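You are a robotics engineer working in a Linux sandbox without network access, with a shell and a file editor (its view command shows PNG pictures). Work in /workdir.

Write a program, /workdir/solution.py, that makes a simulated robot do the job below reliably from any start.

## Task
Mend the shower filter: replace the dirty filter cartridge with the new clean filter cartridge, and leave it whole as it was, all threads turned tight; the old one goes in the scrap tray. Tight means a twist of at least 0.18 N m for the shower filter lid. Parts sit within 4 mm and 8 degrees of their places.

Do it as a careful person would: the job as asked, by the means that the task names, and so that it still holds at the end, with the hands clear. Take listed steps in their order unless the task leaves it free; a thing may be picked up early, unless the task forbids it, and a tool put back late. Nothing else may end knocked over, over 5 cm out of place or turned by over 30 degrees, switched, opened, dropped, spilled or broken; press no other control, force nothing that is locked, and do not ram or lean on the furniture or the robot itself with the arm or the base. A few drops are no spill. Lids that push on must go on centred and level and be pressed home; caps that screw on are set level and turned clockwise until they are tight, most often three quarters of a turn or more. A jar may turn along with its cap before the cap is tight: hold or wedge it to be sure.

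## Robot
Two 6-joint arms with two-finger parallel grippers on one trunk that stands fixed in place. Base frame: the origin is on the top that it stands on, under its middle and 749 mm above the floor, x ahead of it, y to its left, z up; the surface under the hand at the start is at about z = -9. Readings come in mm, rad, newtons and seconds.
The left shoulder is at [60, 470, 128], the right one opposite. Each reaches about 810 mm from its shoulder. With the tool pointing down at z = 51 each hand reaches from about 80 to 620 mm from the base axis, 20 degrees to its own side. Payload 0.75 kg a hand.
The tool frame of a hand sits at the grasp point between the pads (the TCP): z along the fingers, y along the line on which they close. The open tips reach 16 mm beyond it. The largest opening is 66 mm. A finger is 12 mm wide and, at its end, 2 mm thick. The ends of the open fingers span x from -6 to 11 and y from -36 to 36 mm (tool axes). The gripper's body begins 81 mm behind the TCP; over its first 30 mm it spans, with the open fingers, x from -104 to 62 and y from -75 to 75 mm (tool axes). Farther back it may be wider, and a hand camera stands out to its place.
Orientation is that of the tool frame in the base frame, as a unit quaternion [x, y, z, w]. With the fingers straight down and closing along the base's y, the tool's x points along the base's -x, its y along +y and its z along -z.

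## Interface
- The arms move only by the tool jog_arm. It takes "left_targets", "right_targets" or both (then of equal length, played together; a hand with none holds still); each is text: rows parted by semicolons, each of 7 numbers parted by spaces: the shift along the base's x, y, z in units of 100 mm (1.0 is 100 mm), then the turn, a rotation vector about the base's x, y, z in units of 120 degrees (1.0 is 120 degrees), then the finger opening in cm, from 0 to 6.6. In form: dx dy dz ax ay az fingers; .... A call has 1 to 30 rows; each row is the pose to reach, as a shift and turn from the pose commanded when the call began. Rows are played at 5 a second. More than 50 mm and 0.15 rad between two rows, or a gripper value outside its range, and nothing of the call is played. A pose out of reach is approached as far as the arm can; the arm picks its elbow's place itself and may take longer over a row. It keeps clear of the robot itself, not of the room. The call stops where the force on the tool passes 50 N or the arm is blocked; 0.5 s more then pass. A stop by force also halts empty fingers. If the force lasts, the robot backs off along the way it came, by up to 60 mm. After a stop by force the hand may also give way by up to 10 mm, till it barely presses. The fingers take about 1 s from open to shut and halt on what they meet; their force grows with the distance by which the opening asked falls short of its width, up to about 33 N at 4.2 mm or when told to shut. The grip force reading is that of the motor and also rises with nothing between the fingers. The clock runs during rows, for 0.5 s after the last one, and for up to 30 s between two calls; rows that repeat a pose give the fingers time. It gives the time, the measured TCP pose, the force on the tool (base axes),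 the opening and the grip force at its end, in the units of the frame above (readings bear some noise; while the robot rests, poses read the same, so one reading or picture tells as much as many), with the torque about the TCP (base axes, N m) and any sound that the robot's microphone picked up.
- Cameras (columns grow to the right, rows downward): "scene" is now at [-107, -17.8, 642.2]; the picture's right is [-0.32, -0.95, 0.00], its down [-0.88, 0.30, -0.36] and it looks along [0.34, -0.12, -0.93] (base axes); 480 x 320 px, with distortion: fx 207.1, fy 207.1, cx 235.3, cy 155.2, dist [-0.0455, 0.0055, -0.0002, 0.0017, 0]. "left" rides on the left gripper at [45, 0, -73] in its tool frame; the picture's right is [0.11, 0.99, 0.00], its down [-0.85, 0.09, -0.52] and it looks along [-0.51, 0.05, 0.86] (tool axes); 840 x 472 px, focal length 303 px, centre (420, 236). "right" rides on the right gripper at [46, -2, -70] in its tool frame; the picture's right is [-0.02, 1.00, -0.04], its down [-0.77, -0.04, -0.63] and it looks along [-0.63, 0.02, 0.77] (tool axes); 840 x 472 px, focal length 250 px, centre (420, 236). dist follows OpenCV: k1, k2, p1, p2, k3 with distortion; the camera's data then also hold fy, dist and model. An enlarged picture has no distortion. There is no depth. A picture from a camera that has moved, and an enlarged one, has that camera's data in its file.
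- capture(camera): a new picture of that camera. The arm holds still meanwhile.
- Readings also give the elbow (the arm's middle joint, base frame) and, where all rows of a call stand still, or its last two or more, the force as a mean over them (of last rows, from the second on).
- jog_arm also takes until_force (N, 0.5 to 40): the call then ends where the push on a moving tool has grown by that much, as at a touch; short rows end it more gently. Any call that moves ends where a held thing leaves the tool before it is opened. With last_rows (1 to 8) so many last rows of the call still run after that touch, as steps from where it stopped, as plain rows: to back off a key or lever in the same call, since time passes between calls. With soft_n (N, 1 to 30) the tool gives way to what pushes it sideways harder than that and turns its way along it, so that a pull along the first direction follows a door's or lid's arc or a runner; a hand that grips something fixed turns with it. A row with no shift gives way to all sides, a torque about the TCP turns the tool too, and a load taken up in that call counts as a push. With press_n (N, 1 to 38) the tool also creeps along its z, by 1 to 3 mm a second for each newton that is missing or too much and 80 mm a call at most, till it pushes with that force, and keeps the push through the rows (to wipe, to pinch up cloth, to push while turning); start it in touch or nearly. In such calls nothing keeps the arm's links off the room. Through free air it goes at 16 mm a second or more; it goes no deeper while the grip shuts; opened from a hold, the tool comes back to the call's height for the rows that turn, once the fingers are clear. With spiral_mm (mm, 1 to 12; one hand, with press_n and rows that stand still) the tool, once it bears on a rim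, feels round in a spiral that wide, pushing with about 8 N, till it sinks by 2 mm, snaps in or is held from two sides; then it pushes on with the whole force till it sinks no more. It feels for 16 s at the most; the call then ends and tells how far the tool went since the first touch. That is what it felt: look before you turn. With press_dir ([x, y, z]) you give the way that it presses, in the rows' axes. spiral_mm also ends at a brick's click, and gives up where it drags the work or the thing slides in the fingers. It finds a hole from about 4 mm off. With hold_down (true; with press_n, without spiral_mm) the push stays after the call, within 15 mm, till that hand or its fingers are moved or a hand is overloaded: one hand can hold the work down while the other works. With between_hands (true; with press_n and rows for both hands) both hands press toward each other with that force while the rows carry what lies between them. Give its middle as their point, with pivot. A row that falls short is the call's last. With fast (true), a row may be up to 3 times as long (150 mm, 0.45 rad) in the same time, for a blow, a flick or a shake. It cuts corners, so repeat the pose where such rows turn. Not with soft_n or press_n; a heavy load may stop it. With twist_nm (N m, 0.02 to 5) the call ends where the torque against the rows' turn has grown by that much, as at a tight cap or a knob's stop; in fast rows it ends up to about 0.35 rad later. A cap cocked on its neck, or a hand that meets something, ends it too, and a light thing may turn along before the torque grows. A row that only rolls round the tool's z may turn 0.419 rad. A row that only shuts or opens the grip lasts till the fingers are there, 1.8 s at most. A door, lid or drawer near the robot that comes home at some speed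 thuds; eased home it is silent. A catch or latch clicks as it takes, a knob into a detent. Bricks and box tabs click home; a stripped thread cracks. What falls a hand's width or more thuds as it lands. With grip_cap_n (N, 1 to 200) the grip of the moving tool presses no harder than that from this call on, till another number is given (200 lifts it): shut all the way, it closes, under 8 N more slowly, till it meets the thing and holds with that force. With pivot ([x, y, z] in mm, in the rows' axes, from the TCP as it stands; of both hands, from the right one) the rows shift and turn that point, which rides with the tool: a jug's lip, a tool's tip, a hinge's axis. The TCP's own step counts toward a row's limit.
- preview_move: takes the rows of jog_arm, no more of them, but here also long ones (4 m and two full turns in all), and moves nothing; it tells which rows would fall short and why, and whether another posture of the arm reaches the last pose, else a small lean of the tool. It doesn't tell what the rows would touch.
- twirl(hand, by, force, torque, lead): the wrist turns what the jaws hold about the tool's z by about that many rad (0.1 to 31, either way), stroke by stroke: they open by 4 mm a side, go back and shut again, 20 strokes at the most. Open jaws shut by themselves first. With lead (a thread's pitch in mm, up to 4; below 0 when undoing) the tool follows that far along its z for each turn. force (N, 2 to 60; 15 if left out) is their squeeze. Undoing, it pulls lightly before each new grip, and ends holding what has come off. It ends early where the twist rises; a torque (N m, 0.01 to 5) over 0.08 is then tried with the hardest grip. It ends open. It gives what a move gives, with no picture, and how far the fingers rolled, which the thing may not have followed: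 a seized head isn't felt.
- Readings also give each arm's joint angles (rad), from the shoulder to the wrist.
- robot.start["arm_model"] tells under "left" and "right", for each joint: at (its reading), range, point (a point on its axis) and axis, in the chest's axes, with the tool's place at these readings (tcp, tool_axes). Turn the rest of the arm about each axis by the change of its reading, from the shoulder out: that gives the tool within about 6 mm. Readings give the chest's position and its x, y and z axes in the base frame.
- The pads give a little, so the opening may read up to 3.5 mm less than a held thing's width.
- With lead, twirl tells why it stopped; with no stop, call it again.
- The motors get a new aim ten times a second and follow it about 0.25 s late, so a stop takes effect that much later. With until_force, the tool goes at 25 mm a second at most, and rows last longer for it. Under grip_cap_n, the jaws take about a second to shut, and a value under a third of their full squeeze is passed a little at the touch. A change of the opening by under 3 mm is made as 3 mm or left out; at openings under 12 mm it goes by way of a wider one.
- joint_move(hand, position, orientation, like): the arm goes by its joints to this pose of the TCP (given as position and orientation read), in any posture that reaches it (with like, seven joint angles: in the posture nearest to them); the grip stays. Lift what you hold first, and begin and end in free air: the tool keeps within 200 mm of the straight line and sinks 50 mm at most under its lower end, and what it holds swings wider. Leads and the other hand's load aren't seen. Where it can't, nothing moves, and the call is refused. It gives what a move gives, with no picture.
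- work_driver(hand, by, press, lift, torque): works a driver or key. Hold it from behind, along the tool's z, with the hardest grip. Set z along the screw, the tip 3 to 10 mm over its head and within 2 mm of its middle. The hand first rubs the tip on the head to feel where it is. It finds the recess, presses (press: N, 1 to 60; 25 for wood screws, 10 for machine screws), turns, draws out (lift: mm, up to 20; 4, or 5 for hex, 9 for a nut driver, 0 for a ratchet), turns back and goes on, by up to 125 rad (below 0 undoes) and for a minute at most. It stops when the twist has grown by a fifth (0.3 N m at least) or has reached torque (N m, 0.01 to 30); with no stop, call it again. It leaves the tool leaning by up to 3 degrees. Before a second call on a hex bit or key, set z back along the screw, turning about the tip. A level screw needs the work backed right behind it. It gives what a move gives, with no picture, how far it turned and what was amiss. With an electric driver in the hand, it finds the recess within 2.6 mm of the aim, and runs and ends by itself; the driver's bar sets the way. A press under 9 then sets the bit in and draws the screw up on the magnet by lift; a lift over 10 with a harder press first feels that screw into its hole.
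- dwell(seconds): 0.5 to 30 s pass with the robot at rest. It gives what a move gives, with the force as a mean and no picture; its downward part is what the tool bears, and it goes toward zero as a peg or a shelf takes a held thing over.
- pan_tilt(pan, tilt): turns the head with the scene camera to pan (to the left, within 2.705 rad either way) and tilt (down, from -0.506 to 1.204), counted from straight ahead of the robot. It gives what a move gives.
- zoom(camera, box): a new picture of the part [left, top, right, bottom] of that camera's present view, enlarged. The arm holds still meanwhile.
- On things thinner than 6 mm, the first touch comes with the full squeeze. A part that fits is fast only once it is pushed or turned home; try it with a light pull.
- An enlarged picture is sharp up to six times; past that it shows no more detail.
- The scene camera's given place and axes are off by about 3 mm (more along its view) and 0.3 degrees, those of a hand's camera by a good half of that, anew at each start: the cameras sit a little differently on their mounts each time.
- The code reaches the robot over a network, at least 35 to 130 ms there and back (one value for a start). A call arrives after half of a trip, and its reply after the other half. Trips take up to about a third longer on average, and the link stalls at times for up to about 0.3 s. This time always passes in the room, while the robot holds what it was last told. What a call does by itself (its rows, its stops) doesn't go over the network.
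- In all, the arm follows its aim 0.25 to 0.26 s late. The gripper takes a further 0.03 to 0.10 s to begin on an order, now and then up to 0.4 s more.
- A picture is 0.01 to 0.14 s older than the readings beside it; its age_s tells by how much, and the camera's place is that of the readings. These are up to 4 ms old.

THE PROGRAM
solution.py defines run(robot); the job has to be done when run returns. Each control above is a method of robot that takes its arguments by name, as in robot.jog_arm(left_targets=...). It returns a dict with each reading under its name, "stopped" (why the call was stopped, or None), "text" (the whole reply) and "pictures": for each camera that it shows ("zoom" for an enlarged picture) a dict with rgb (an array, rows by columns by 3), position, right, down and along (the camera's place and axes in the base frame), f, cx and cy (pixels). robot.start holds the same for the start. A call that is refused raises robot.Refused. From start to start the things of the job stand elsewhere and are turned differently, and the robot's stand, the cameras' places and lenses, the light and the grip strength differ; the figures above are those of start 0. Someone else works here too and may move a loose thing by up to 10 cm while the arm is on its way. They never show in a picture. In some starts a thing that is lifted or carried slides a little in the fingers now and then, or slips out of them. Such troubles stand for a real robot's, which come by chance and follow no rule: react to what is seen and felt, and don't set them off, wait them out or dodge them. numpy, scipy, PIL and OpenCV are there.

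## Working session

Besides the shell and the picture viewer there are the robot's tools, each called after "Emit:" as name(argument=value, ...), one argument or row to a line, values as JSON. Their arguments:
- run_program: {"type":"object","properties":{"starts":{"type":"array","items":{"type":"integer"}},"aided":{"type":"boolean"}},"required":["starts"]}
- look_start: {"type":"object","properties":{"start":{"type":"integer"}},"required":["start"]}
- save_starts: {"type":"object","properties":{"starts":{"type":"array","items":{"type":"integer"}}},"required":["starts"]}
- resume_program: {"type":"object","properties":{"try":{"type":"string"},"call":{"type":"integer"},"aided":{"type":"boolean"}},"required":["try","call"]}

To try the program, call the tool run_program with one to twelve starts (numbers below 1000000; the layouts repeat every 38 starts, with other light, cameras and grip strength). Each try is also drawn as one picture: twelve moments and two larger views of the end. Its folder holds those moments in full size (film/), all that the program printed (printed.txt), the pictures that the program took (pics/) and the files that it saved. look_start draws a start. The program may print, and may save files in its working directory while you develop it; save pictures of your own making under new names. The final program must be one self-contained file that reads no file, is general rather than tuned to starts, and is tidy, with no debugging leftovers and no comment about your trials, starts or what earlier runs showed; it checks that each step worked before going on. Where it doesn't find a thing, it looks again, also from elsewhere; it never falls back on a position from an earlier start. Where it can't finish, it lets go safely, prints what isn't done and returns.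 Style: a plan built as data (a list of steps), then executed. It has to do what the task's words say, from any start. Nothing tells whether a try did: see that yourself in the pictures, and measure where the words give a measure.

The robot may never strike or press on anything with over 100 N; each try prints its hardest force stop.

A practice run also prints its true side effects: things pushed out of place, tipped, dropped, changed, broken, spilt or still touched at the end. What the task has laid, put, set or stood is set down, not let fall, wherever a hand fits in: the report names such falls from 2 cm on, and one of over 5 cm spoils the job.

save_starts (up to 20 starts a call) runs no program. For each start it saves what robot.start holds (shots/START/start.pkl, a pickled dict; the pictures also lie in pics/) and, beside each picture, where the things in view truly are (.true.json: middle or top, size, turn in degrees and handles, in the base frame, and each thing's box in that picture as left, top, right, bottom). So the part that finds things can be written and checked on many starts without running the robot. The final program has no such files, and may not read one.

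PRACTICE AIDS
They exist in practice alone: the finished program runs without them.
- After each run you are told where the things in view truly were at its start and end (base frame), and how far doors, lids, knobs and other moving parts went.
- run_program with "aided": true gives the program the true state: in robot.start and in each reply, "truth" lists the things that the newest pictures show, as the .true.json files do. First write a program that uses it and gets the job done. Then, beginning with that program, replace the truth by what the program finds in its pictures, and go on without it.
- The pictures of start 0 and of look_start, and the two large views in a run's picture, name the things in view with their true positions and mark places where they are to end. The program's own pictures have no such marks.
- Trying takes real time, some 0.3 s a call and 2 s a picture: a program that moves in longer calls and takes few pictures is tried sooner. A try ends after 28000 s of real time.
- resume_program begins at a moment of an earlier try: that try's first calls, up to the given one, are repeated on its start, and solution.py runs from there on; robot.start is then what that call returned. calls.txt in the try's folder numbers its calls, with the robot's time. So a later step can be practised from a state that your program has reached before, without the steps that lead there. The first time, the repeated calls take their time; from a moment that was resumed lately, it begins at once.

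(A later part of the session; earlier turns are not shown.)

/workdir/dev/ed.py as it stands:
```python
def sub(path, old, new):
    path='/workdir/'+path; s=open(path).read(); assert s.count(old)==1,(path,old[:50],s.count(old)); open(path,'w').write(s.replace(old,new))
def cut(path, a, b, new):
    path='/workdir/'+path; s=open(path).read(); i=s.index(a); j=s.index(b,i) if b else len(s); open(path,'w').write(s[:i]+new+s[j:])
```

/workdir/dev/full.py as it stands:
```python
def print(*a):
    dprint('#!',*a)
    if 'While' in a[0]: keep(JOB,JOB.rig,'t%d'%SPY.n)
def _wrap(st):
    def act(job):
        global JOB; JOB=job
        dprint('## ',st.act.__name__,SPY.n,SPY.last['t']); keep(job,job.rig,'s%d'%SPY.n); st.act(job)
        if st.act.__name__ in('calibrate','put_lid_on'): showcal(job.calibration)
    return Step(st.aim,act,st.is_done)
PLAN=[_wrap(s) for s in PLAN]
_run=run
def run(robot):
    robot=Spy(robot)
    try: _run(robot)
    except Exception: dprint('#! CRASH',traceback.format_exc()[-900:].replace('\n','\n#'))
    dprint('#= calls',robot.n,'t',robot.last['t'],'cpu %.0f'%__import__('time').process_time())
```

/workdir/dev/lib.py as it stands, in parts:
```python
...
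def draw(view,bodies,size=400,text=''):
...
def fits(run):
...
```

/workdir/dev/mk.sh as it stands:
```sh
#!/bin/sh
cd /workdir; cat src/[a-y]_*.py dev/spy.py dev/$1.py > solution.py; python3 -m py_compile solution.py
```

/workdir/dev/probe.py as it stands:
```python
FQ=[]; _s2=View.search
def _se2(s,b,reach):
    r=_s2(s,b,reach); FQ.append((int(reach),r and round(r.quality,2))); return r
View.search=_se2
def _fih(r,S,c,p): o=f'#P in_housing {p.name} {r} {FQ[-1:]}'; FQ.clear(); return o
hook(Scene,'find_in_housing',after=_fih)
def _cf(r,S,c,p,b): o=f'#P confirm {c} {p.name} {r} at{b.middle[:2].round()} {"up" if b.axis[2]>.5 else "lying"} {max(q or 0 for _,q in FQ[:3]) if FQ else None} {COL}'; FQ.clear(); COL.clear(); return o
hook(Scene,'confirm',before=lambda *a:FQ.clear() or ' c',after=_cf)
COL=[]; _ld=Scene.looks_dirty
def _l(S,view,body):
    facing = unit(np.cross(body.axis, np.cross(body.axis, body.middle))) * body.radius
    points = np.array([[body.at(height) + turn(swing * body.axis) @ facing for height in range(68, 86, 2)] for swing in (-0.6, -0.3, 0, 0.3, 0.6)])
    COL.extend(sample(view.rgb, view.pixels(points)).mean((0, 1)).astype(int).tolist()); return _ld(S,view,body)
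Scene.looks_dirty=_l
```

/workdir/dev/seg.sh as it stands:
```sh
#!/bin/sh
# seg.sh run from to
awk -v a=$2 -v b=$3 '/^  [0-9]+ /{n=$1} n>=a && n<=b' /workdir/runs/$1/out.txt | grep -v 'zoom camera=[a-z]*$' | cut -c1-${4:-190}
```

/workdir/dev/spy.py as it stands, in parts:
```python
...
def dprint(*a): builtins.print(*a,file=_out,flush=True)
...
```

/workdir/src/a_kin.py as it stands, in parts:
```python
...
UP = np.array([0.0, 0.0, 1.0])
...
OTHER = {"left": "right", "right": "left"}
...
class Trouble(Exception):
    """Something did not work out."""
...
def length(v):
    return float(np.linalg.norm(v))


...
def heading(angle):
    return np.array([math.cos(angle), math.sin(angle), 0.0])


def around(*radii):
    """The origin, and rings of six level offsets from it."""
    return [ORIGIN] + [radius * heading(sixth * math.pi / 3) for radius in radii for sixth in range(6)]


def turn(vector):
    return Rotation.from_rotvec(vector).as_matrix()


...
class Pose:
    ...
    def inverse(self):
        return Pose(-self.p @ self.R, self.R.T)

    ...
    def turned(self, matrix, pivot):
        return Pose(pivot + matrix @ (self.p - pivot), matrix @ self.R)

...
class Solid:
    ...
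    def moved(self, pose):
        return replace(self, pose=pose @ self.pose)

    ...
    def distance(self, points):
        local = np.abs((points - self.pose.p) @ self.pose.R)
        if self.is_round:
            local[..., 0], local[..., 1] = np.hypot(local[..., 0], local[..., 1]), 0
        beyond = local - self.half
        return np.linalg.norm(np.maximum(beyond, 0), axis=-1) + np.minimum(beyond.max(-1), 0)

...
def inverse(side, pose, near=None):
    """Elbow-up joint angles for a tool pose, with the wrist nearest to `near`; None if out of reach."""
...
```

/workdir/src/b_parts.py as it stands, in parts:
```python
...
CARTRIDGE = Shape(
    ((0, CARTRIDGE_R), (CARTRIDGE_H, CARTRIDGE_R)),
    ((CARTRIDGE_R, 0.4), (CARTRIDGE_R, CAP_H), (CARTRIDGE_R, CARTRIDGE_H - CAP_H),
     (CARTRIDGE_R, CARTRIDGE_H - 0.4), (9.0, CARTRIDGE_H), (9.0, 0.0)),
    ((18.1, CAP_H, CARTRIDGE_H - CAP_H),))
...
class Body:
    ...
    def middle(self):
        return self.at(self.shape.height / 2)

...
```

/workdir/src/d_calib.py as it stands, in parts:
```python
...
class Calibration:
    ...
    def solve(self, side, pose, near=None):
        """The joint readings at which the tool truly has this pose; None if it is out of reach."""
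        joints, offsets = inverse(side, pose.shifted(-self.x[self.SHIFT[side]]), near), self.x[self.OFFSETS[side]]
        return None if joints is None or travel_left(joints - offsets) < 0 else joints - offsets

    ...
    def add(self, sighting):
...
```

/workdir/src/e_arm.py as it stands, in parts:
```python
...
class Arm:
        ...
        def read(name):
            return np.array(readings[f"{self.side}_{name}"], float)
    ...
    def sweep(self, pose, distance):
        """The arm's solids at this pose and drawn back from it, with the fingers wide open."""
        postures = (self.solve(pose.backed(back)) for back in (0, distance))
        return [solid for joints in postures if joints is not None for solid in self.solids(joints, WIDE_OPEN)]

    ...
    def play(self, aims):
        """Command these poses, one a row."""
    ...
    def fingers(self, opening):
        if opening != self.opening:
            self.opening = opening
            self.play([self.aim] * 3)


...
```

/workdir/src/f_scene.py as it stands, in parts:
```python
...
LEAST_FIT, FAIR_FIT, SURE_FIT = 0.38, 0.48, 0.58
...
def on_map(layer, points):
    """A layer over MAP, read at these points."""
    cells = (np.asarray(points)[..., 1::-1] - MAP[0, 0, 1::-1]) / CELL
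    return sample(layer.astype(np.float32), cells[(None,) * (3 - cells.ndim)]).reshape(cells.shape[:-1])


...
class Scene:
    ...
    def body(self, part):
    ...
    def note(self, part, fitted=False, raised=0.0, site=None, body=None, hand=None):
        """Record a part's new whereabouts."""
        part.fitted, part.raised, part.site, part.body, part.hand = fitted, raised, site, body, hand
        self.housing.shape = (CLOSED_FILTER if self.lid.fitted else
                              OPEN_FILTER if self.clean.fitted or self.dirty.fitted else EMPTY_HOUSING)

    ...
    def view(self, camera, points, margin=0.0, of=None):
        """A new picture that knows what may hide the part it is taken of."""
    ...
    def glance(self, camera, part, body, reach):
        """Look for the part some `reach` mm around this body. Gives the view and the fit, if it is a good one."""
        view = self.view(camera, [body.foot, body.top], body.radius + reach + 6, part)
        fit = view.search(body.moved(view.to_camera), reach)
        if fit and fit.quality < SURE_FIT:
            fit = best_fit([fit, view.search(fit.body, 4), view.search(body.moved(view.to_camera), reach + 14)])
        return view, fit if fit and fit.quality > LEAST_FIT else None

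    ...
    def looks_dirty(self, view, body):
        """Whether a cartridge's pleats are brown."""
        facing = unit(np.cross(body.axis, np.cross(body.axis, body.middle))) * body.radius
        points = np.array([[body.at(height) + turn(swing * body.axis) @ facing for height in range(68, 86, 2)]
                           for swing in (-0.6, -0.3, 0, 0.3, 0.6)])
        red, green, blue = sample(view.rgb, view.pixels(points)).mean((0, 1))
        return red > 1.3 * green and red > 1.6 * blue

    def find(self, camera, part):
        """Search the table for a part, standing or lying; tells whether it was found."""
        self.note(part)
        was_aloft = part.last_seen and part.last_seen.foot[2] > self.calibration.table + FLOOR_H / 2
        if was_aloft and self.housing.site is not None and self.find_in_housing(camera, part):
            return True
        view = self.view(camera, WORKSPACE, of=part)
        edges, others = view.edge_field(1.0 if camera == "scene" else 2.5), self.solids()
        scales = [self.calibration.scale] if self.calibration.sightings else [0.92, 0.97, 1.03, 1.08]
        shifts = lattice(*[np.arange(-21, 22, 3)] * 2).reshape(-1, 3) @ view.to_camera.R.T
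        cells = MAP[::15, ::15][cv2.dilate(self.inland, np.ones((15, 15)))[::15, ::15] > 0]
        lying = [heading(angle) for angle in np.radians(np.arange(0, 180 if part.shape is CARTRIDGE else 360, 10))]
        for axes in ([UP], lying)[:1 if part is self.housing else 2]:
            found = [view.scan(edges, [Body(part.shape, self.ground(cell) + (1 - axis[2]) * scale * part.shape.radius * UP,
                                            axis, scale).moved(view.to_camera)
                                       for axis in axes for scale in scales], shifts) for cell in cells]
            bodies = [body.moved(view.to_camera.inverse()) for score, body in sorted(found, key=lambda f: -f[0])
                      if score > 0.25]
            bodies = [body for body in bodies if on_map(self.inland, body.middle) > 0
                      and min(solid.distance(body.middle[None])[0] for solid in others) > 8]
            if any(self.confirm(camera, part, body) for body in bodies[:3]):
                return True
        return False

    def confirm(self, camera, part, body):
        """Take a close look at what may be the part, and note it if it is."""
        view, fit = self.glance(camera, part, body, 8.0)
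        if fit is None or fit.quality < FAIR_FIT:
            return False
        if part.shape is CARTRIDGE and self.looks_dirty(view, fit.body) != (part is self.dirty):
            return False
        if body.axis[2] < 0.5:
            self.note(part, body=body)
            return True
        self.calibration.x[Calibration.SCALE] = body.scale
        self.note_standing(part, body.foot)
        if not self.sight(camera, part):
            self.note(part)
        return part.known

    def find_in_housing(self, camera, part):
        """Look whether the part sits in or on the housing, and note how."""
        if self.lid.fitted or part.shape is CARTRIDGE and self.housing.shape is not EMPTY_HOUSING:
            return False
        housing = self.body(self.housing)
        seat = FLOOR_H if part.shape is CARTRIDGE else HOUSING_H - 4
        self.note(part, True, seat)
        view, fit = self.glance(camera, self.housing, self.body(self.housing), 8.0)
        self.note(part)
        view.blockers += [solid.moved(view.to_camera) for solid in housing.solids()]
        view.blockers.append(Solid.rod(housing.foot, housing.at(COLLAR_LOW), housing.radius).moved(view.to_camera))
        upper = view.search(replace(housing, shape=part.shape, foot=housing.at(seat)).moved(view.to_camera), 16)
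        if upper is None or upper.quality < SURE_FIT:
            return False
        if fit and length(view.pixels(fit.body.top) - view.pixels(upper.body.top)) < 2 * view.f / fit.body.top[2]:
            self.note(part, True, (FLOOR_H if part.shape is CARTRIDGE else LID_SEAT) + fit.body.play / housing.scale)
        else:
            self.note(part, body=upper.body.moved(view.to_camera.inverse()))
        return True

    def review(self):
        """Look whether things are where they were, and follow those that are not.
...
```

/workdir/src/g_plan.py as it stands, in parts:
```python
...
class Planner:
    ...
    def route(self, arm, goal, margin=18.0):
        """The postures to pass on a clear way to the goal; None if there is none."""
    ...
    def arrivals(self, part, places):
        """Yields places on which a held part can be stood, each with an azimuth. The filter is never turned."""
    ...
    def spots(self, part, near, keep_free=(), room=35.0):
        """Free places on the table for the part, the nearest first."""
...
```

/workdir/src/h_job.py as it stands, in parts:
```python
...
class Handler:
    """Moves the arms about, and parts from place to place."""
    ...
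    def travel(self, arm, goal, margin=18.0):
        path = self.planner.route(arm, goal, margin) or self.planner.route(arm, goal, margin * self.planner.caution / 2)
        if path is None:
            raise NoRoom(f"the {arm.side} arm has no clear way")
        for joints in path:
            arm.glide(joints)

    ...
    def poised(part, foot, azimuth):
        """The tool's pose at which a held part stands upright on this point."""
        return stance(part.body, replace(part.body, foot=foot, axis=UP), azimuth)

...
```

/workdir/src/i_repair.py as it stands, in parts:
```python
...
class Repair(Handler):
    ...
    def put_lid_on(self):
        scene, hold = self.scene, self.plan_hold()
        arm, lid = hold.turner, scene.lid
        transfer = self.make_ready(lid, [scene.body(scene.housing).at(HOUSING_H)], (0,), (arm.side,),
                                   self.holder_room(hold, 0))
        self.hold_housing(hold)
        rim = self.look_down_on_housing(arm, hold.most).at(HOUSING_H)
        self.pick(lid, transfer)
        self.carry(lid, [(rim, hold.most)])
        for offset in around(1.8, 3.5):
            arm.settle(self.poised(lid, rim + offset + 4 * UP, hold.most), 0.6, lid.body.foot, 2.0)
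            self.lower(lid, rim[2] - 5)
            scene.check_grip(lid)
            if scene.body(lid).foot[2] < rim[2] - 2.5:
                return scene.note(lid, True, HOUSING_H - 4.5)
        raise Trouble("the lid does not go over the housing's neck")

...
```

```bash
cd /workdir && grep -o '^  [0-9]* \|housi [-0-9,]* y[-0-9]*' runs/044_start5/out.txt | awk '/housi/{if($3!=y)printf "%s:%s,%s ",n,$2,$3; y=$3; next}{n=$1}'; echo; dev/seg.sh 044_start5 355 392 170 | grep -v join
```

```text
84:90,56,39,y-107 116:195,42,29,y-108 144:195,41,30,y-107 219:204,41,30,y-109 220:204,55,29,y-81 371:207,59,29,y-80 381:205,58,29,y-81 396:206,58,29,y-80 638:88,56,42,y-81 641:92,55,37,y-80 
  356 zoom camera=left | lid 207,59,140 y73 t1
 grip lid q0.62 top[2.4 0.3 7.5] ax[-0.4 -0.5] err [-11.4  -3.4   1.5]
 review ok
  358 jog_ L n8 d(-1.5 -1.0 -39.2) r1 > (205.5 51.3 138.7) q2.64 F(-0 -1 3) T-0.07 w17.1 | lid 206,58,102 y73 t1
  359 jog_ L n2 d(0.6 0.3 -0.6) r0 > (206.1 52.3 137.4) q2.64 F(-0 -1 2) T0.12 w17.1 | lid 207,59,100 y73 t1
  360 jog_ L n2 d(-0.5 -0.2 3.4) r1 > (206.3 52.0 135.8) q2.64 F(2 -6 1) T0.11 w17.1 | lid 207,58,99 y73 t1
  361 jog_ L n5 d(0.3 0.1 -18.2) r1 > (205.5 50.8 130.9) q2.64 F(1 0 15) T-0.01 w17.1 | lid 206,58,93 y72 t0
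# lower lid 2.9 err [-10.6  -4.6   1.5]
 grip lid q0.58 top[2.2 0.2 7.2] ax[ 0.1 -1.2] err [-10.8  -4.1   1.9]
  363 jog_ L n3 d(2.7 -2.7 26.8) r2 > (206.1 51.7 134.2) q2.64 F(0 -0 -6) T-0.14 w17.1 | housi 207,59,29 y-81 t0 | clean 207,59,50 y-69 t0 | lid 208,59,97 y72 t1
  364 jog_ L n2 d(1.4 -0.0 0.9) r1 > (206.0 51.5 135.7) q2.64 F(-1 -1 -4) T-0.01 w17.1 | lid 207,58,98 y72 t0
  365 jog_ L n2 d(-0.9 -0.3 0.5) r1 > (208.0 51.6 137.1) q2.64 F(1 -5 -3) T0.11 w17.1 | lid 210,59,100 y72 t1
  366 jog_ L n2 d(-1.4 -0.3 -7.4) r1 > (206.7 51.4 137.9) q2.64 F(-3 9 -4) T-0.05 w17.1 | lid 208,58,100 y72 t0
  367 jog_ L n2 d(0.8 1.8 -2.7) r1 > (206.8 51.5 137.9) q2.64 F(-1 1 1) T0.10 w17.1
  368 jog_ L n2 d(0.8 -1.9 1.9) r1 > (208.7 50.7 137.9) q2.64 F(1 2 -0) T-0.11 w17.1 | lid 210,57,101 y72 t1
  369 jog_ L n2 d(-2.2 2.2 -2.9) r1 > (207.3 52.6 136.8) q2.65 F(-2 7 -2) T-0.06 w17.1 | lid 209,60,100 y73 t1
  370 jog_ L n2 d(0.4 0.8 5.1) r1 > (207.1 50.5 136.8) q2.64 F(2 -9 0) T0.14 w17.1 | lid 209,57,99 y72 t0
  371 jog_ L n5 d(-0.5 -1.1 -22.2) r1 > (205.7 51.1 131.1) q2.64 F(-1 2 14) T0.05 w17.1 | housi 207,59,29 y-80 t1 | clean 207,59,50 y-69 t1 | lid 207,58,94 y73 t1
# lower lid 3.3 err [-11.   -4.    0.9]
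 grip lid q0.60 top[ 2.3 -0.1  6.9] ax[ 1.1 -2.1] err [-11.2  -3.5   1.2]
  373 jog_ L n2 d(-3.0 3.0 22.0) r2 > (203.6 52.0 132.9) q2.65 F(4 -11 -2) T-0.08 w17.1 | housi 205,59,29 y-80 t1 | clean 205,59,50 y-68 t1 | lid 205,59,95 y72 t0
  374 jog_ L n2 d(6.8 -1.2 6.2) r1 > (208.1 54.8 136.9) q2.65 F(-1 -2 -4) T-0.06 w17.1 | lid 210,62,99 y73 t1
  375 jog_ L n2 d(-6.9 -1.7 -6.0) r1 > (205.8 52.5 137.0) q2.65 F(2 -5 -0) T0.15 w17.1 | lid 208,59,99 y73 t1
  376 jog_ L n2 d(5.2 3.1 -0.1) r1 > (205.9 52.7 137.1) q2.65 F(1 -7 -0) T-0.02 w17.1
  377 jog_ L n5 d(-2.9 -0.5 -20.9) r1 > (206.3 52.8 135.6) q2.65 F(0 1 16) T0.01 w17.1 | housi 205,59,29 y-80 t0 | clean 205,59,50 y-68 t0 | lid 208,59,98 y73 t0
# lower lid 7.9 err [-10.9  -3.9   1.5]
 grip lid q0.63 top[ 2.4 -0.1  7.3] ax[ 3.3 -2.5] err [-11.   -2.8   1.1]
  379 jog_ L n2 d(-2.2 1.3 22.5) r3 > (203.9 53.0 138.9) q2.64 F(3 -10 -2) T0.08 w17.1 | lid 205,59,101 y73 t1
  380 jog_ L n2 d(-1.1 -0.1 -0.6) r0 > (204.1 53.8 138.4) q2.65 F(4 -10 0) T-0.10 w17.1 | lid 206,60,101 y73 t1
  381 jog_ L n6 d(1.7 0.4 -22.6) r1 > (203.3 53.2 131.7) q2.65 F(1 -4 14) T-0.15 w17.1 | housi 205,58,29 y-81 t1 | clean 205,58,50 y-70 t1 | lid 205,59,94 y73 t1
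# lower lid 3.5 err [-10.7  -3.8   1.1]
 grip lid q0.56 top[ 2.2 -0.2  7.3] ax[ 3.3 -3. ] err [-10.8  -3.6   1.2]
  383 jog_ L n2 d(-1.8 -5.4 20.0) r1 > (203.3 53.2 134.6) q2.66 F(-0 5 -4) T-0.09 w17.1 | housi 205,59,30 y-81 t1 | clean 205,59,51 y-70 t1 | lid 205,59,97 y73 t0
  384 jog_ L n2 d(1.2 0.3 4.4) r1 > (202.7 51.9 136.5) q2.66 F(0 -3 -3) T0.10 w17.1 | lid 205,58,99 y73 t0
  385 jog_ L n5 d(-0.8 2.8 -23.2) r1 > (202.7 51.9 131.5) q2.66 F(1 -2 14) T-0.04 w17.1 | housi 205,58,29 y-81 t0 | clean 205,58,50 y-70 t0 | lid 205,58,94 y73 t1
# lower lid 3.3 err [-11.1  -3.9   0.9]
 grip lid q0.56 top[ 2.4 -0.3  6.9] ax[ 4.5 -3. ] err [-11.1  -3.4   1.3]
  387 jog_ L n2 d(4.1 -3.1 23.2) r2 > (204.3 50.5 137.3) q2.65 F(-2 3 -4) T0.11 w17.1 | clean 206,58,50 y-70 t0 | lid 207,57,99 y73 t1
  388 jog_ L n5 d(-2.7 1.9 -23.9) r1 > (204.3 47.3 135.4) q2.65 F(1 -4 15) T-0.02 w17.1 | clean 205,58,50 y-70 t0 | lid 207,54,98 y74 t3
# lower lid 7.5 err [-11.3  -5.5   1.1]
 grip lid q0.61 top[ 2.6 -0.1  7.5] ax[10.  -2.8] err [-11.   -2.6   0.7]
  390 jog_ L n2 d(3.5 2.5 22.4) r6 > (206.1 53.5 136.8) q2.61 F(3 -10 0) T0.10 w17.1 | lid 208,58,99 y75 t1
  391 jog_ L n2 d(-3.1 -5.8 -1.8) r1 > (206.4 51.8 139.5) q2.60 F(-3 9 -4) T0.13 w17.1 | lid 208,56,102 y74 t1
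  392 jog_ L n2 d(-0.5 2.1 -3.4) r1 > (206.0 51.1 139.3) q2.60 F(1 -2 2) T-0.09 w17.1 | lid 208,55,102 y74 t1
```

```bash
cd /workdir && dev/seg.sh 044_start5 213 224 170 ; for d in runs/03[7-9]* runs/04*; do awk '/^##/{s=$2} s=="put_lid_on" && /^# lower lid/{printf "%s,",$4} END{printf " "}' $d/out.txt; done
```

```text
 grip lid q0.56 top[ 1.9 -0.3  5.5] ax[-0.  -0.2] err [-4.6  0.7  0.6]
  214 jog_ R n2 d(0.4 3.0 10.8) r1 > (129.8 -72.1 62.2) q0.02 F(1 2 -2) T0.03 w17.1
  215 jog_ R n3 d(0.0 0.0 0.0) r0 > (129.5 -72.1 62.2) q0.02 F(2 3 -2) T0.03 w40.0
  216 jog_ R n7 d(0.0 0.8 50.6) r1 > (129.6 -73.6 105.8) q0.02 F(-1 1 -5) T0.07 w40.0
 sight right lid True q0.71 pl0.0~1.5 su[0.5] err [-5.2  0.6  0.9]
  218 jog_ L n2 d(-0.7 -1.1 4.1) r1 > (177.1 44.5 51.4) q0.09 F(-1 -1 -2) T0.10 w48.7
  219 jog_ L n3 d(0.0 0.0 0.0) r0 > (176.6 44.6 52.3) q0.09 F(-1 -0 0) T0.10 w65.5 | housi 204,41,30 y-109 t1 | dirty 203,40,51 y-108 t1
  220 jog_ L n7 d(0.3 46.8 11.7) r0 > (176.4 88.7 63.2) q0.08 F(2 -4 -6) T0.11 w65.5 | housi 204,55,29 y-81 t0 | dirty 204,55,50 y-80 t0
 sight left filter True q0.66 pl0.0~0.2 su[1.3] err [-8.5 -1.1  0.1]
# released q0.66 pl0.0~0.2
##  scrap_dirty_cartridge 221 269.8
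  222 join hand=right position=[ 290.7 -220.2  235.9]
  223 join hand=right position=[ 293.5 -410.7  326.2]
  224 join hand=left position=[183.4  39.6 185.3]
-2.0, -0.8,   -1.4, -1.1,  -1.1,  -2.0, -0.3, -1.0, -1.2, -2.3,   -0.9, 0.2, 0.0, -2.0, -1.7, -1.6, -1.3, -1.9,  -0.5, -1.1, -0.4, -1.6, -2.3, -1.2, 2.9,3.3,7.9,3.5,3.3,7.5,3.1,7.2,3.8,3.1,7.9,4.0,6.7,1.7,1.8,1.0, awk: fatal: cannot open file `runs/038_start17/out.txt' for reading: No such file or directory
```

```bash
cd /workdir && grep '^# table' runs/044_start5/out.txt; dev/seg.sh 044_start5 138 206 170 | grep -v 'join\|n2 d(.*r4[0-9] \|review' | grep 'jog_ L\|housi\|^#\|sight\|regrip' ; ls runs/044_start5/pics | wc -l;  ls runs/044_start5/pics | tail -3
```

```text
# table -6.8~3.2 scale 0.918 l [ 0.1 -0.2 -0.2 -2.1  2.1 -3.3]~[0.8 0.3 0.2 0.1 0.2 0.4] r [ 0.8  0.5 -0.3  2.9 -2.6 -1.5]~[0.7 0.2 0.2 0.1 0.1 0.4]
# table -5.5~2.5 scale 0.919 l [-0.  -0.4 -0.  -2.2  2.1 -3.6]~[0.8 0.2 0.2 0.1 0.1 0.3] r [ 1.   0.1 -0.2  2.9 -2.7 -1.4]~[0.7 0.2 0.2 0.1 0.1 0.3]
 regrip q0.63 pl0.0~1.5 play 1.6
  139 jog_ R n2 d(-2.1 1.6 -8.6) r1 > (204.5 30.4 125.1) q2.72 F(-4 -15 0) T0.01 w17.1 | housi 195,41,30 y-108 t1
 regrip q0.63 pl0.0~1.5 play 3.0
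  164 jog_ R n4 d(0.2 -1.4 14.8) r1 > (204.2 28.6 133.7) q-2.67 F(-4 -13 -13) T0.11 w17.1 | housi 197,39,35 y-107 t1 | lid 197,38,98 y97 t1 | dirty 198,39,56 y-107 t1
  165 jog_ R n2 d(-0.3 -1.3 -19.8) r1 > (203.9 29.7 127.8) q-2.66 F(2 8 2) T0.19 w17.1 | housi 197,41,30 y-107 t1 | lid 197,40,92 y96 t1 | dirty 198,41,51 y-107 t1
# comes_off False
  168 jog_ R n3 d(0.1 0.6 14.0) r0 > (204.2 30.5 146.2) q-2.66 F(-3 -13 -3) T0.11 w40.0 | housi 197,41,29 y-107 t1
 regrip q0.64 pl0.0~1.5 play 4.7
  176 jog_ R n2 d(-3.3 2.1 -0.2) r0 > (206.1 30.1 128.0) q2.72 F(-2 -11 -1) T0.14 w17.1 | housi 197,41,30 y-107 t1
  184 jog_ R n4 d(2.3 -1.7 11.2) r1 > (204.5 30.9 135.2) q-2.66 F(-4 -18 -15) T0.18 w17.1 | housi 197,39,35 y-107 t0 | lid 197,39,99 y44 t0 | dirty 197,39,56 y-107 t0
  185 jog_ R n2 d(-0.4 -1.7 -7.3) r0 > (204.4 30.9 129.8) q-2.65 F(4 17 1) T0.02 w17.1 | housi 198,41,30 y-107 t1 | lid 197,40,94 y44 t1 | dirty 198,41,50 y-107 t1
# comes_off False
  186 jog_ R n2 d(-0.0 1.2 -2.5) r0 > (204.3 30.9 129.7) q-2.65 F(3 10 1) T0.04 w17.1 | housi 198,41,29 y-107 t1
  189 jog_ R n14 d(0.0 0.0 0.0) r52 > (204.4 30.0 145.9) q2.71 F(-2 -9 -3) T0.07 w40.0 | housi 197,41,29 y-107 t1
 regrip q0.64 pl0.0~1.5 play 6.3
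# comes_off True
336
704_zoom.png
705_zoom.json
705_zoom.png
```

```bash
cd /workdir && cat > /tmp/e4.py <<'EOF'
import sys; sys.path.insert(0,'dev')
from ed import *
sub('src/i_repair.py','''        for offset in around(1.8, 3.5):
''','''        on_rim = rim[2]
        for offset in around(1.8, 3.5):
''')
sub('src/i_repair.py','''            if scene.body(lid).foot[2] < rim[2] - 2.5:
''','''            on_rim = max(on_rim, scene.body(lid).foot[2])
            if scene.body(lid).foot[2] < on_rim - 2.7:
''')
sub('src/f_scene.py','''        else:
            self.note(part, body=upper.body.moved(view.to_camera.inverse()))
        return True
''','''        elif part is self.lid:
            self.note(part, body=upper.body.moved(view.to_camera.inverse()))
        return part.known
''')
EOF
python3 /tmp/e4.py; cat > dev/drop_.py <<'EOF'
DROPPED=set(); _carry=Handler.carry; WHICH=('lid','dirty cartridge','clean cartridge')
def _c(J,part,arrivals):
    if part.name in WHICH and part.name not in DROPPED:
        DROPPED.add(part.name); arm=part.hand; S=J.scene; P=J.planner; other=J.arms[OTHER[arm.side]]
        rng=np.random.default_rng(int(abs(J.calibration.table)*1000))
        for place,az in itertools.islice(P.arrivals(part,P.spots(part,S.body(part).foot,other.sweep(other.pose,45),room=45)),0,40,3):
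            pose=J.poised(part,place+30*UP,az); pose=pose.turned(turn(heading(rng.uniform(0,6.3))*(0.95 if part is S.lid else 0.45)),place+40*UP)
            if arm.solve(pose) is not None and P.route(arm,pose):
                J.travel(arm,pose); dprint('#P DROP',part.name); arm.fingers(66.); arm.play([arm.aim]*8); arm.fingers(0.0)
                raise Trouble('the held thing left the tool (test)')
    return _carry(J,part,arrivals)
Handler.carry=_c
EOF
cat dev/probe.py dev/drop_.py dev/full.py > dev/drop.py; dev/mk.sh drop
```

```text
(no output)
```

Emit:
run_program(
  starts=[0,2,4,6],
  aided=true,
)

```text
start 0: the program ran to its end; ended at 344 s after 254 calls; force stops 0; side effects: none; picture: runs/045_start0/film.png
truly, at the start (base frame, mm): shower filter housing middle [200.0, -145.0, 27.0], turned -102.0 degrees; clean filter cartridge middle [92.0, -26.0, 35.0], turned -13.0 degrees; shower filter lid middle [200.0, -145.0, 87.0], turned -151.0 degrees; scrap tray top [68.0, -215.0, -5.0], turned 13.0 degrees; leaflet middle [427.0, -119.0, 133.0], turned -60.0 degrees; scrap tray middle [68.0, -215.0, 6.0], turned 13.0 degrees
truly, at the end (base frame, mm): shower filter housing middle [205.0, -147.0, 27.0], turned -103.0 degrees; clean filter cartridge middle [280.0, -177.0, 35.0], turned 34.0 degrees; shower filter lid middle [202.0, -295.0, 19.0], turned 61.0 degrees; dirty filter cartridge middle [173.0, -115.0, 8.0], turned 160.0 degrees; scrap tray top [67.0, -216.0, -5.0], turned 14.0 degrees; leaflet middle [427.0, -119.0, 133.0], turned -60.0 degrees; scrap tray middle [67.0, -216.0, 6.0], turned 14.0 degrees

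start 2: the program ran to its end; ended at 595 s after 461 calls; force stops 0; side effects: none; picture: runs/045_start2/film.png
truly, at the start (base frame, mm): shower filter housing middle [113.0, 176.0, 33.0], turned 115.0 degrees; clean filter cartridge middle [167.0, 35.0, 42.0], turned 172.0 degrees; shower filter lid middle [113.0, 176.0, 99.0], turned -14.0 degrees; scrap tray top [50.0, -160.0, -4.0], turned 87.0 degrees
truly, at the end (base frame, mm): shower filter housing middle [112.0, 180.0, 33.0], turned 117.0 degrees; clean filter cartridge middle [112.0, 181.0, 57.0], turned -116.0 degrees; shower filter lid middle [112.0, 180.0, 98.0], turned -88.0 degrees; dirty filter cartridge middle [46.0, -154.0, 46.0], turned -146.0 degrees

start 4: the program ran to its end; ended at 649 s after 506 calls; force stops 0; side effects: none; picture: runs/045_start4/film.png
truly, at the start (base frame, mm): shower filter housing middle [94.0, -129.0, 34.0], turned -60.0 degrees; clean filter cartridge middle [200.0, 126.0, 42.0], turned 70.0 degrees; shower filter lid middle [94.0, -129.0, 97.0], turned 1.0 degrees; scrap tray top [22.0, 218.0, -2.0], turned -67.0 degrees; leaflet middle [373.0, 163.0, 131.0], turned -62.0 degrees; scrap tray middle [22.0, 218.0, 9.0], turned -67.0 degrees
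truly, at the end (base frame, mm): shower filter housing middle [95.0, -128.0, 34.0], turned -62.0 degrees; clean filter cartridge middle [95.0, -128.0, 57.0], turned 35.0 degrees; shower filter lid middle [95.0, -128.0, 97.0], turned 12.0 degrees; dirty filter cartridge middle [12.0, 218.0, 46.0], turned -60.0 degrees; leaflet middle [373.0, 163.0, 131.0], turned -62.0 degrees

start 6: the program ran to its end; ended at 662 s after 520 calls; force stops 0; side effects: none; picture: runs/045_start6/film.png
truly, at the start (base frame, mm): shower filter housing middle [106.0, -87.0, 38.0], turned -133.0 degrees; clean filter cartridge middle [134.0, -290.0, 47.0], turned -90.0 degrees; shower filter lid middle [106.0, -87.0, 104.0], turned -133.0 degrees; scrap tray top [124.0, 207.0, 1.0], turned -87.0 degrees; scrap tray middle [124.0, 207.0, 13.0], turned -87.0 degrees
truly, at the end (base frame, mm): shower filter housing middle [107.0, -93.0, 38.0], turned -132.0 degrees; clean filter cartridge middle [107.0, -93.0, 62.0], turned -80.0 degrees; shower filter lid middle [107.0, -93.0, 104.0], turned 34.0 degrees; dirty filter cartridge middle [118.0, 191.0, 52.0], turned -36.0 degrees; scrap tray middle [124.0, 205.0, 13.0], turned -87.0 degrees; leaflet middle [458.0, 79.0, 126.0], turned -85.0 degrees
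```

```bash
cd /workdir && cat > dev/pr.sh <<'EOF'
#!/bin/sh
cd /workdir; for d in runs/$1*; do grep -h '^#P' $d/out.txt | tail -n +3 | grep -v in_housing | sed 's/ cartridge//; s/#P //; s/confirm //; s/scene //; s/\[\]//; s/\.[ ]\+/ /; s/  */ /g' | uniq | tr '\n' '|' | cut -c1-${2:-500}; echo; done
EOF
chmod +x dev/pr.sh; python3 dev/rep.py 045 | uniq -f1 | cut -c1-200; dev/pr.sh 045
```

```text
045_start0 cleR0 
   !82 the held thing left the tool (test). 
   !83 the clean cartridge has left the fingers. cleR0 l5.4 
   !188 the held thing left the tool (test). 
   !189 the lid has left the fingers. dirR0 
   !226 the held thing left the tool (test). 
   !227 the dirty cartridge has left the fingers. NOFIND 
   !249 no arm can move the dirty cartridge. 
   #! Not done: put the dirty cartridge in the scrap tray; seat 254 t 325.7 cpu 103
045_start2 cleL0 
   !73 the held thing left the tool (test). 
   !74 the clean cartridge has left the fingers. 
   !79 the left arm cannot reach that far. r5.4 STUCK pl-0.8 dirL30 
   !202 the held thing left the tool (test). 
   !203 the dirty cartridge has left the fingers. 
   !215 no arm can move the dirty cartridge. dirL-40 dirR15 cleL-50 cleL0 lidL0 T0.57 pl-0.6 DONE 461 t 593.8 cpu 97
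045_start4 l5.4 STUCK 
   !154 the held thing left the tool (test). 
   !155 the lid has left the fingers. dirL30 
   !203 the held thing left the tool (test). 
   !204 the dirty cartridge has left the fingers. dirL-50 
   !232 the robot refused joint_move: it found no way there; nothing moved. dirL15 cleR15 
   !308 the held thing left the tool (test). 
   !309 the clean cartridge has left the fingers. cleR15 lidR-50 lidR0 T0.44 pl-1.4 DONE 505 t 647.8 cpu 121
045_start6 l3.3 STUCK pl-0.4 dirL15 
   !208 the held thing left the tool (test). 
   !209 the dirty cartridge has left the fingers. NOFIND dirL-50 dirL0 cleR30 
   !303 the held thing left the tool (test). 
   !304 the clean cartridge has left the fingers. cleR60 cleR0 lidR0 T0.30 W0.44 pl0.3 DONE 520 t 661.2 cpu 118
DROP clean|clean True at[156 -33.] up 0.79 [72, 74, 78]|DROP lid|lid False at[ 192 -291.] up 0.24 |lid False at[ 192 -273.] up 0.23 |lid True at[ -28 -216.] lying 0.57 |DROP dirty|dirty False at[ -30 -288.] up 0.27 |dirty False at[ 150 -195.] up 0 |dirty False at[-78 -42.] up 0 |dirty False at[225 -70.] lying 0.24 |dirty False at[-74 -71.] lying 0.35 |dirty False at[ 1 -313.] lying 0.21 |dirty False at[ 162 -132.] up 0.35 |dirty False at[ -30 -291.] up 0.27 |dirty False at[-78 -42.] up 0 |dirty 

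DROP clean|clean False at[111 384.] up 0.2 |clean True at[170 26.] lying 0.73 [120, 118, 134]|DROP dirty|dirty False at[ 6 -102.] up 0.16 |dirty True at[ 54 270.] lying 0.59 [54, 26, 11]|

DROP lid|lid False at[ 51 -216.] up 0.3 |lid False at[ 126 -294.] up 0 |lid False at[ 129 -297.] up 0 |lid False at[ 249 -417.] lying 0 |lid False at[ 261 -432.] lying 0 |lid True at[ 57 -221.] lying 0.65 |DROP dirty|dirty False at[162 114.] up 0.25 |dirty False at[ 3 156.] up 0.16 |dirty False at[-81 -48.] up 0.33 |dirty True at[177 -48.] lying 0.58 [42, 26, 12]|DROP clean|clean True at[207 117.] up 0.85 [43, 43, 43]|

DROP dirty|dirty False at[ 78 147.] up 0.16 |dirty False at[-57 54.] up 0.27 |dirty False at[ 84 147.] up 0.16 |dirty False at[ 171 -377.] lying 0.1 |dirty False at[137 -19.] lying 0.16 |dirty False at[-54 82.] lying 0.34 |dirty False at[ 78 147.] up 0.17 |dirty False at[-57 54.] up 0.27 |dirty False at[ 168 -333.] up 0.06 |dirty True at[192 -76.] lying 0.64 [76, 45, 17]|DROP clean|clean False at[ 87 168.] up 0.37 |clean False at[-57 54.] up 0.27 |clean False at[ 81 159.] up 0.36 |clean True at[
```

```bash
cd /workdir && grep -n -B3 "lid True at" runs/045_start0/out.txt | cut -c1-100; n=$(grep -B3 "lid True at" runs/045_start0/out.txt | grep -o '^  [0-9]*' | tr -d ' ' | tail -1); rm -f dev/v.png; cat > /tmp/q.py <<EOF
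exec(open('/workdir/dev/lib.py').read())
ims=[draw(d['v'],[d['b'],d['r']],320) for d in fits('045_start0') if d['n']==$n][:1]
f=cv2.imread('runs/045_start0/film.png')[600:1000,20:620]
cv2.imwrite('dev/v.png',np.hstack([ims[0],cv2.resize(f,(480,320))]))
EOF
python3 /tmp/q.py;  dev/seg.sh 045_start4 228 233 150; dev/seg.sh 045_start2 74 80 150
```

```text
269-#P confirm scene lid False at[ 192. -273.] up 0.23 []
270- c
271-  194 zoom camera=scene
272:#P confirm scene lid True at[ -28. -216.] lying 0.57 []
 sight left dirty cartridge True q0.77 pl0.0~1.5 su[] err [-1.9  3.4 -0.9]
  229 jog_ L n6 d(1.5 -19.7 -21.8) r0 > (184.8 -32.0 17.9) q-0.88 F(-2 8 4) T-0.03 w57.1
  230 jog_ L n3 d(0.0 0.0 0.0) r0 > (184.5 -33.4 18.7) q-0.90 F(-3 8 4) T0.05 w33.3
  231 jog_ L n4 d(3.3 0.4 23.1) r1 > (183.6 -30.4 28.4) q-0.81 F(-1 1 -6) T0.02 w33.3 | dirty 179,-48,23 y2 t89
 grip dirty cartridge q0.73 top[ 33.8   0.2 -19.2] ax[43.8  0.1] err [-1.9  3.  -1.2]
#! While trying to put the dirty cartridge in the scrap tray: the robot refused joint_move: it found no way there; nothing moved.
  233 jog_ L n2 d(-1.0 1.9 2.6) r0 > (183.5 -30.0 32.9) q-0.79 F(2 -4 -5) T-0.01 w33.3 | dirty 179,-48,27 y3 t90
  74 jog_ L n2 d(-2.5 -1.3 4.0) r1 > (196.9 14.9 102.1) q-0.04 F(-2 6 -2) T-0.03 w0.0
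#! While trying to unscrew the lid and stand it aside: the clean cartridge has left the fingers.
#P in_housing clean cartridge False [(19, 0.79)]
 c
#P confirm scene clean cartridge False at[111. 384.] up 0.2 []
 c
#P confirm scene clean cartridge True at[170.  26.] lying 0.73 [120, 118, 134]
# find scene clean cartridge True err [-4.4 -2.3 -1.1]
  78 jog_ L n2 d(0.1 -0.4 -0.1) r0 > (196.9 14.9 102.1) q-0.04 F(-2 6 -2) T0.01 w0.0
  79 jog_ L n3 d(0.0 0.0 0.0) r0 > (196.9 14.3 102.0) q-0.04 F(3 -6 2) T-0.01 w40.0
#! While trying to unscrew the lid and stand it aside: the left arm cannot reach that far.
  80 join hand=left position=[304.6 127.6 216.2]
```

View /workdir/dev/v.png

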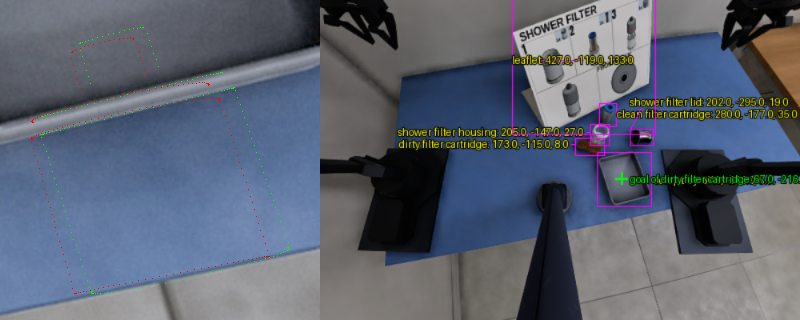

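```bash
cd /workdir && cat > /tmp/e5.py <<'EOF'
import sys; sys.path.insert(0,'dev')
from ed import *
cut('src/f_scene.py','''            bodies = [body.moved(view.to_camera.inverse()) for score''','''        if body.axis[2] < 0.5:
            self.note(part, body=body)''','''            bodies = []
            for _, seen in sorted((pair for pair in found if pair[0] > 0.25), key=lambda pair: -pair[0]):
                body = seen.moved(view.to_camera.inverse())
                if (on_map(self.inland, body.middle) > 0 and all(length(body.foot - other.foot) > 10 for other in bodies)
                        and min(solid.distance(body.middle[None])[0] for solid in others) > 8):
                    bodies.append(body)
            likeness = {body: self.likeness(camera, part, body) for body in bodies[:3 if len(axes) == 1 else 5]}
            best = max(likeness, key=likeness.get, default=None)
            if best and likeness[best] > FAIR_FIT and self.adopt(camera, part, best):
                return True
        return False

    def likeness(self, camera, part, body):
        """Take a close look at what may be the part."""
        view, fit = self.glance(camera, part, body, 8.0)
        if fit is None or part.shape is CARTRIDGE and self.looks_dirty(view, fit.body) != (part is self.dirty):
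            return 0.0
        return fit.quality

    def adopt(self, camera, part, body):
        """Take this body for the part; tells whether that holds up."""
''')
EOF
python3 /tmp/e5.py; dev/mk.sh full; sed -i "s/hook(Scene,'confirm'.*/hook(Scene,'likeness',before=lambda *a:FQ.clear() or ' c',after=_cf)/; s/{p.name} {r} at/{p.name} at/" dev/probe.py
```

```text
(no output)
```

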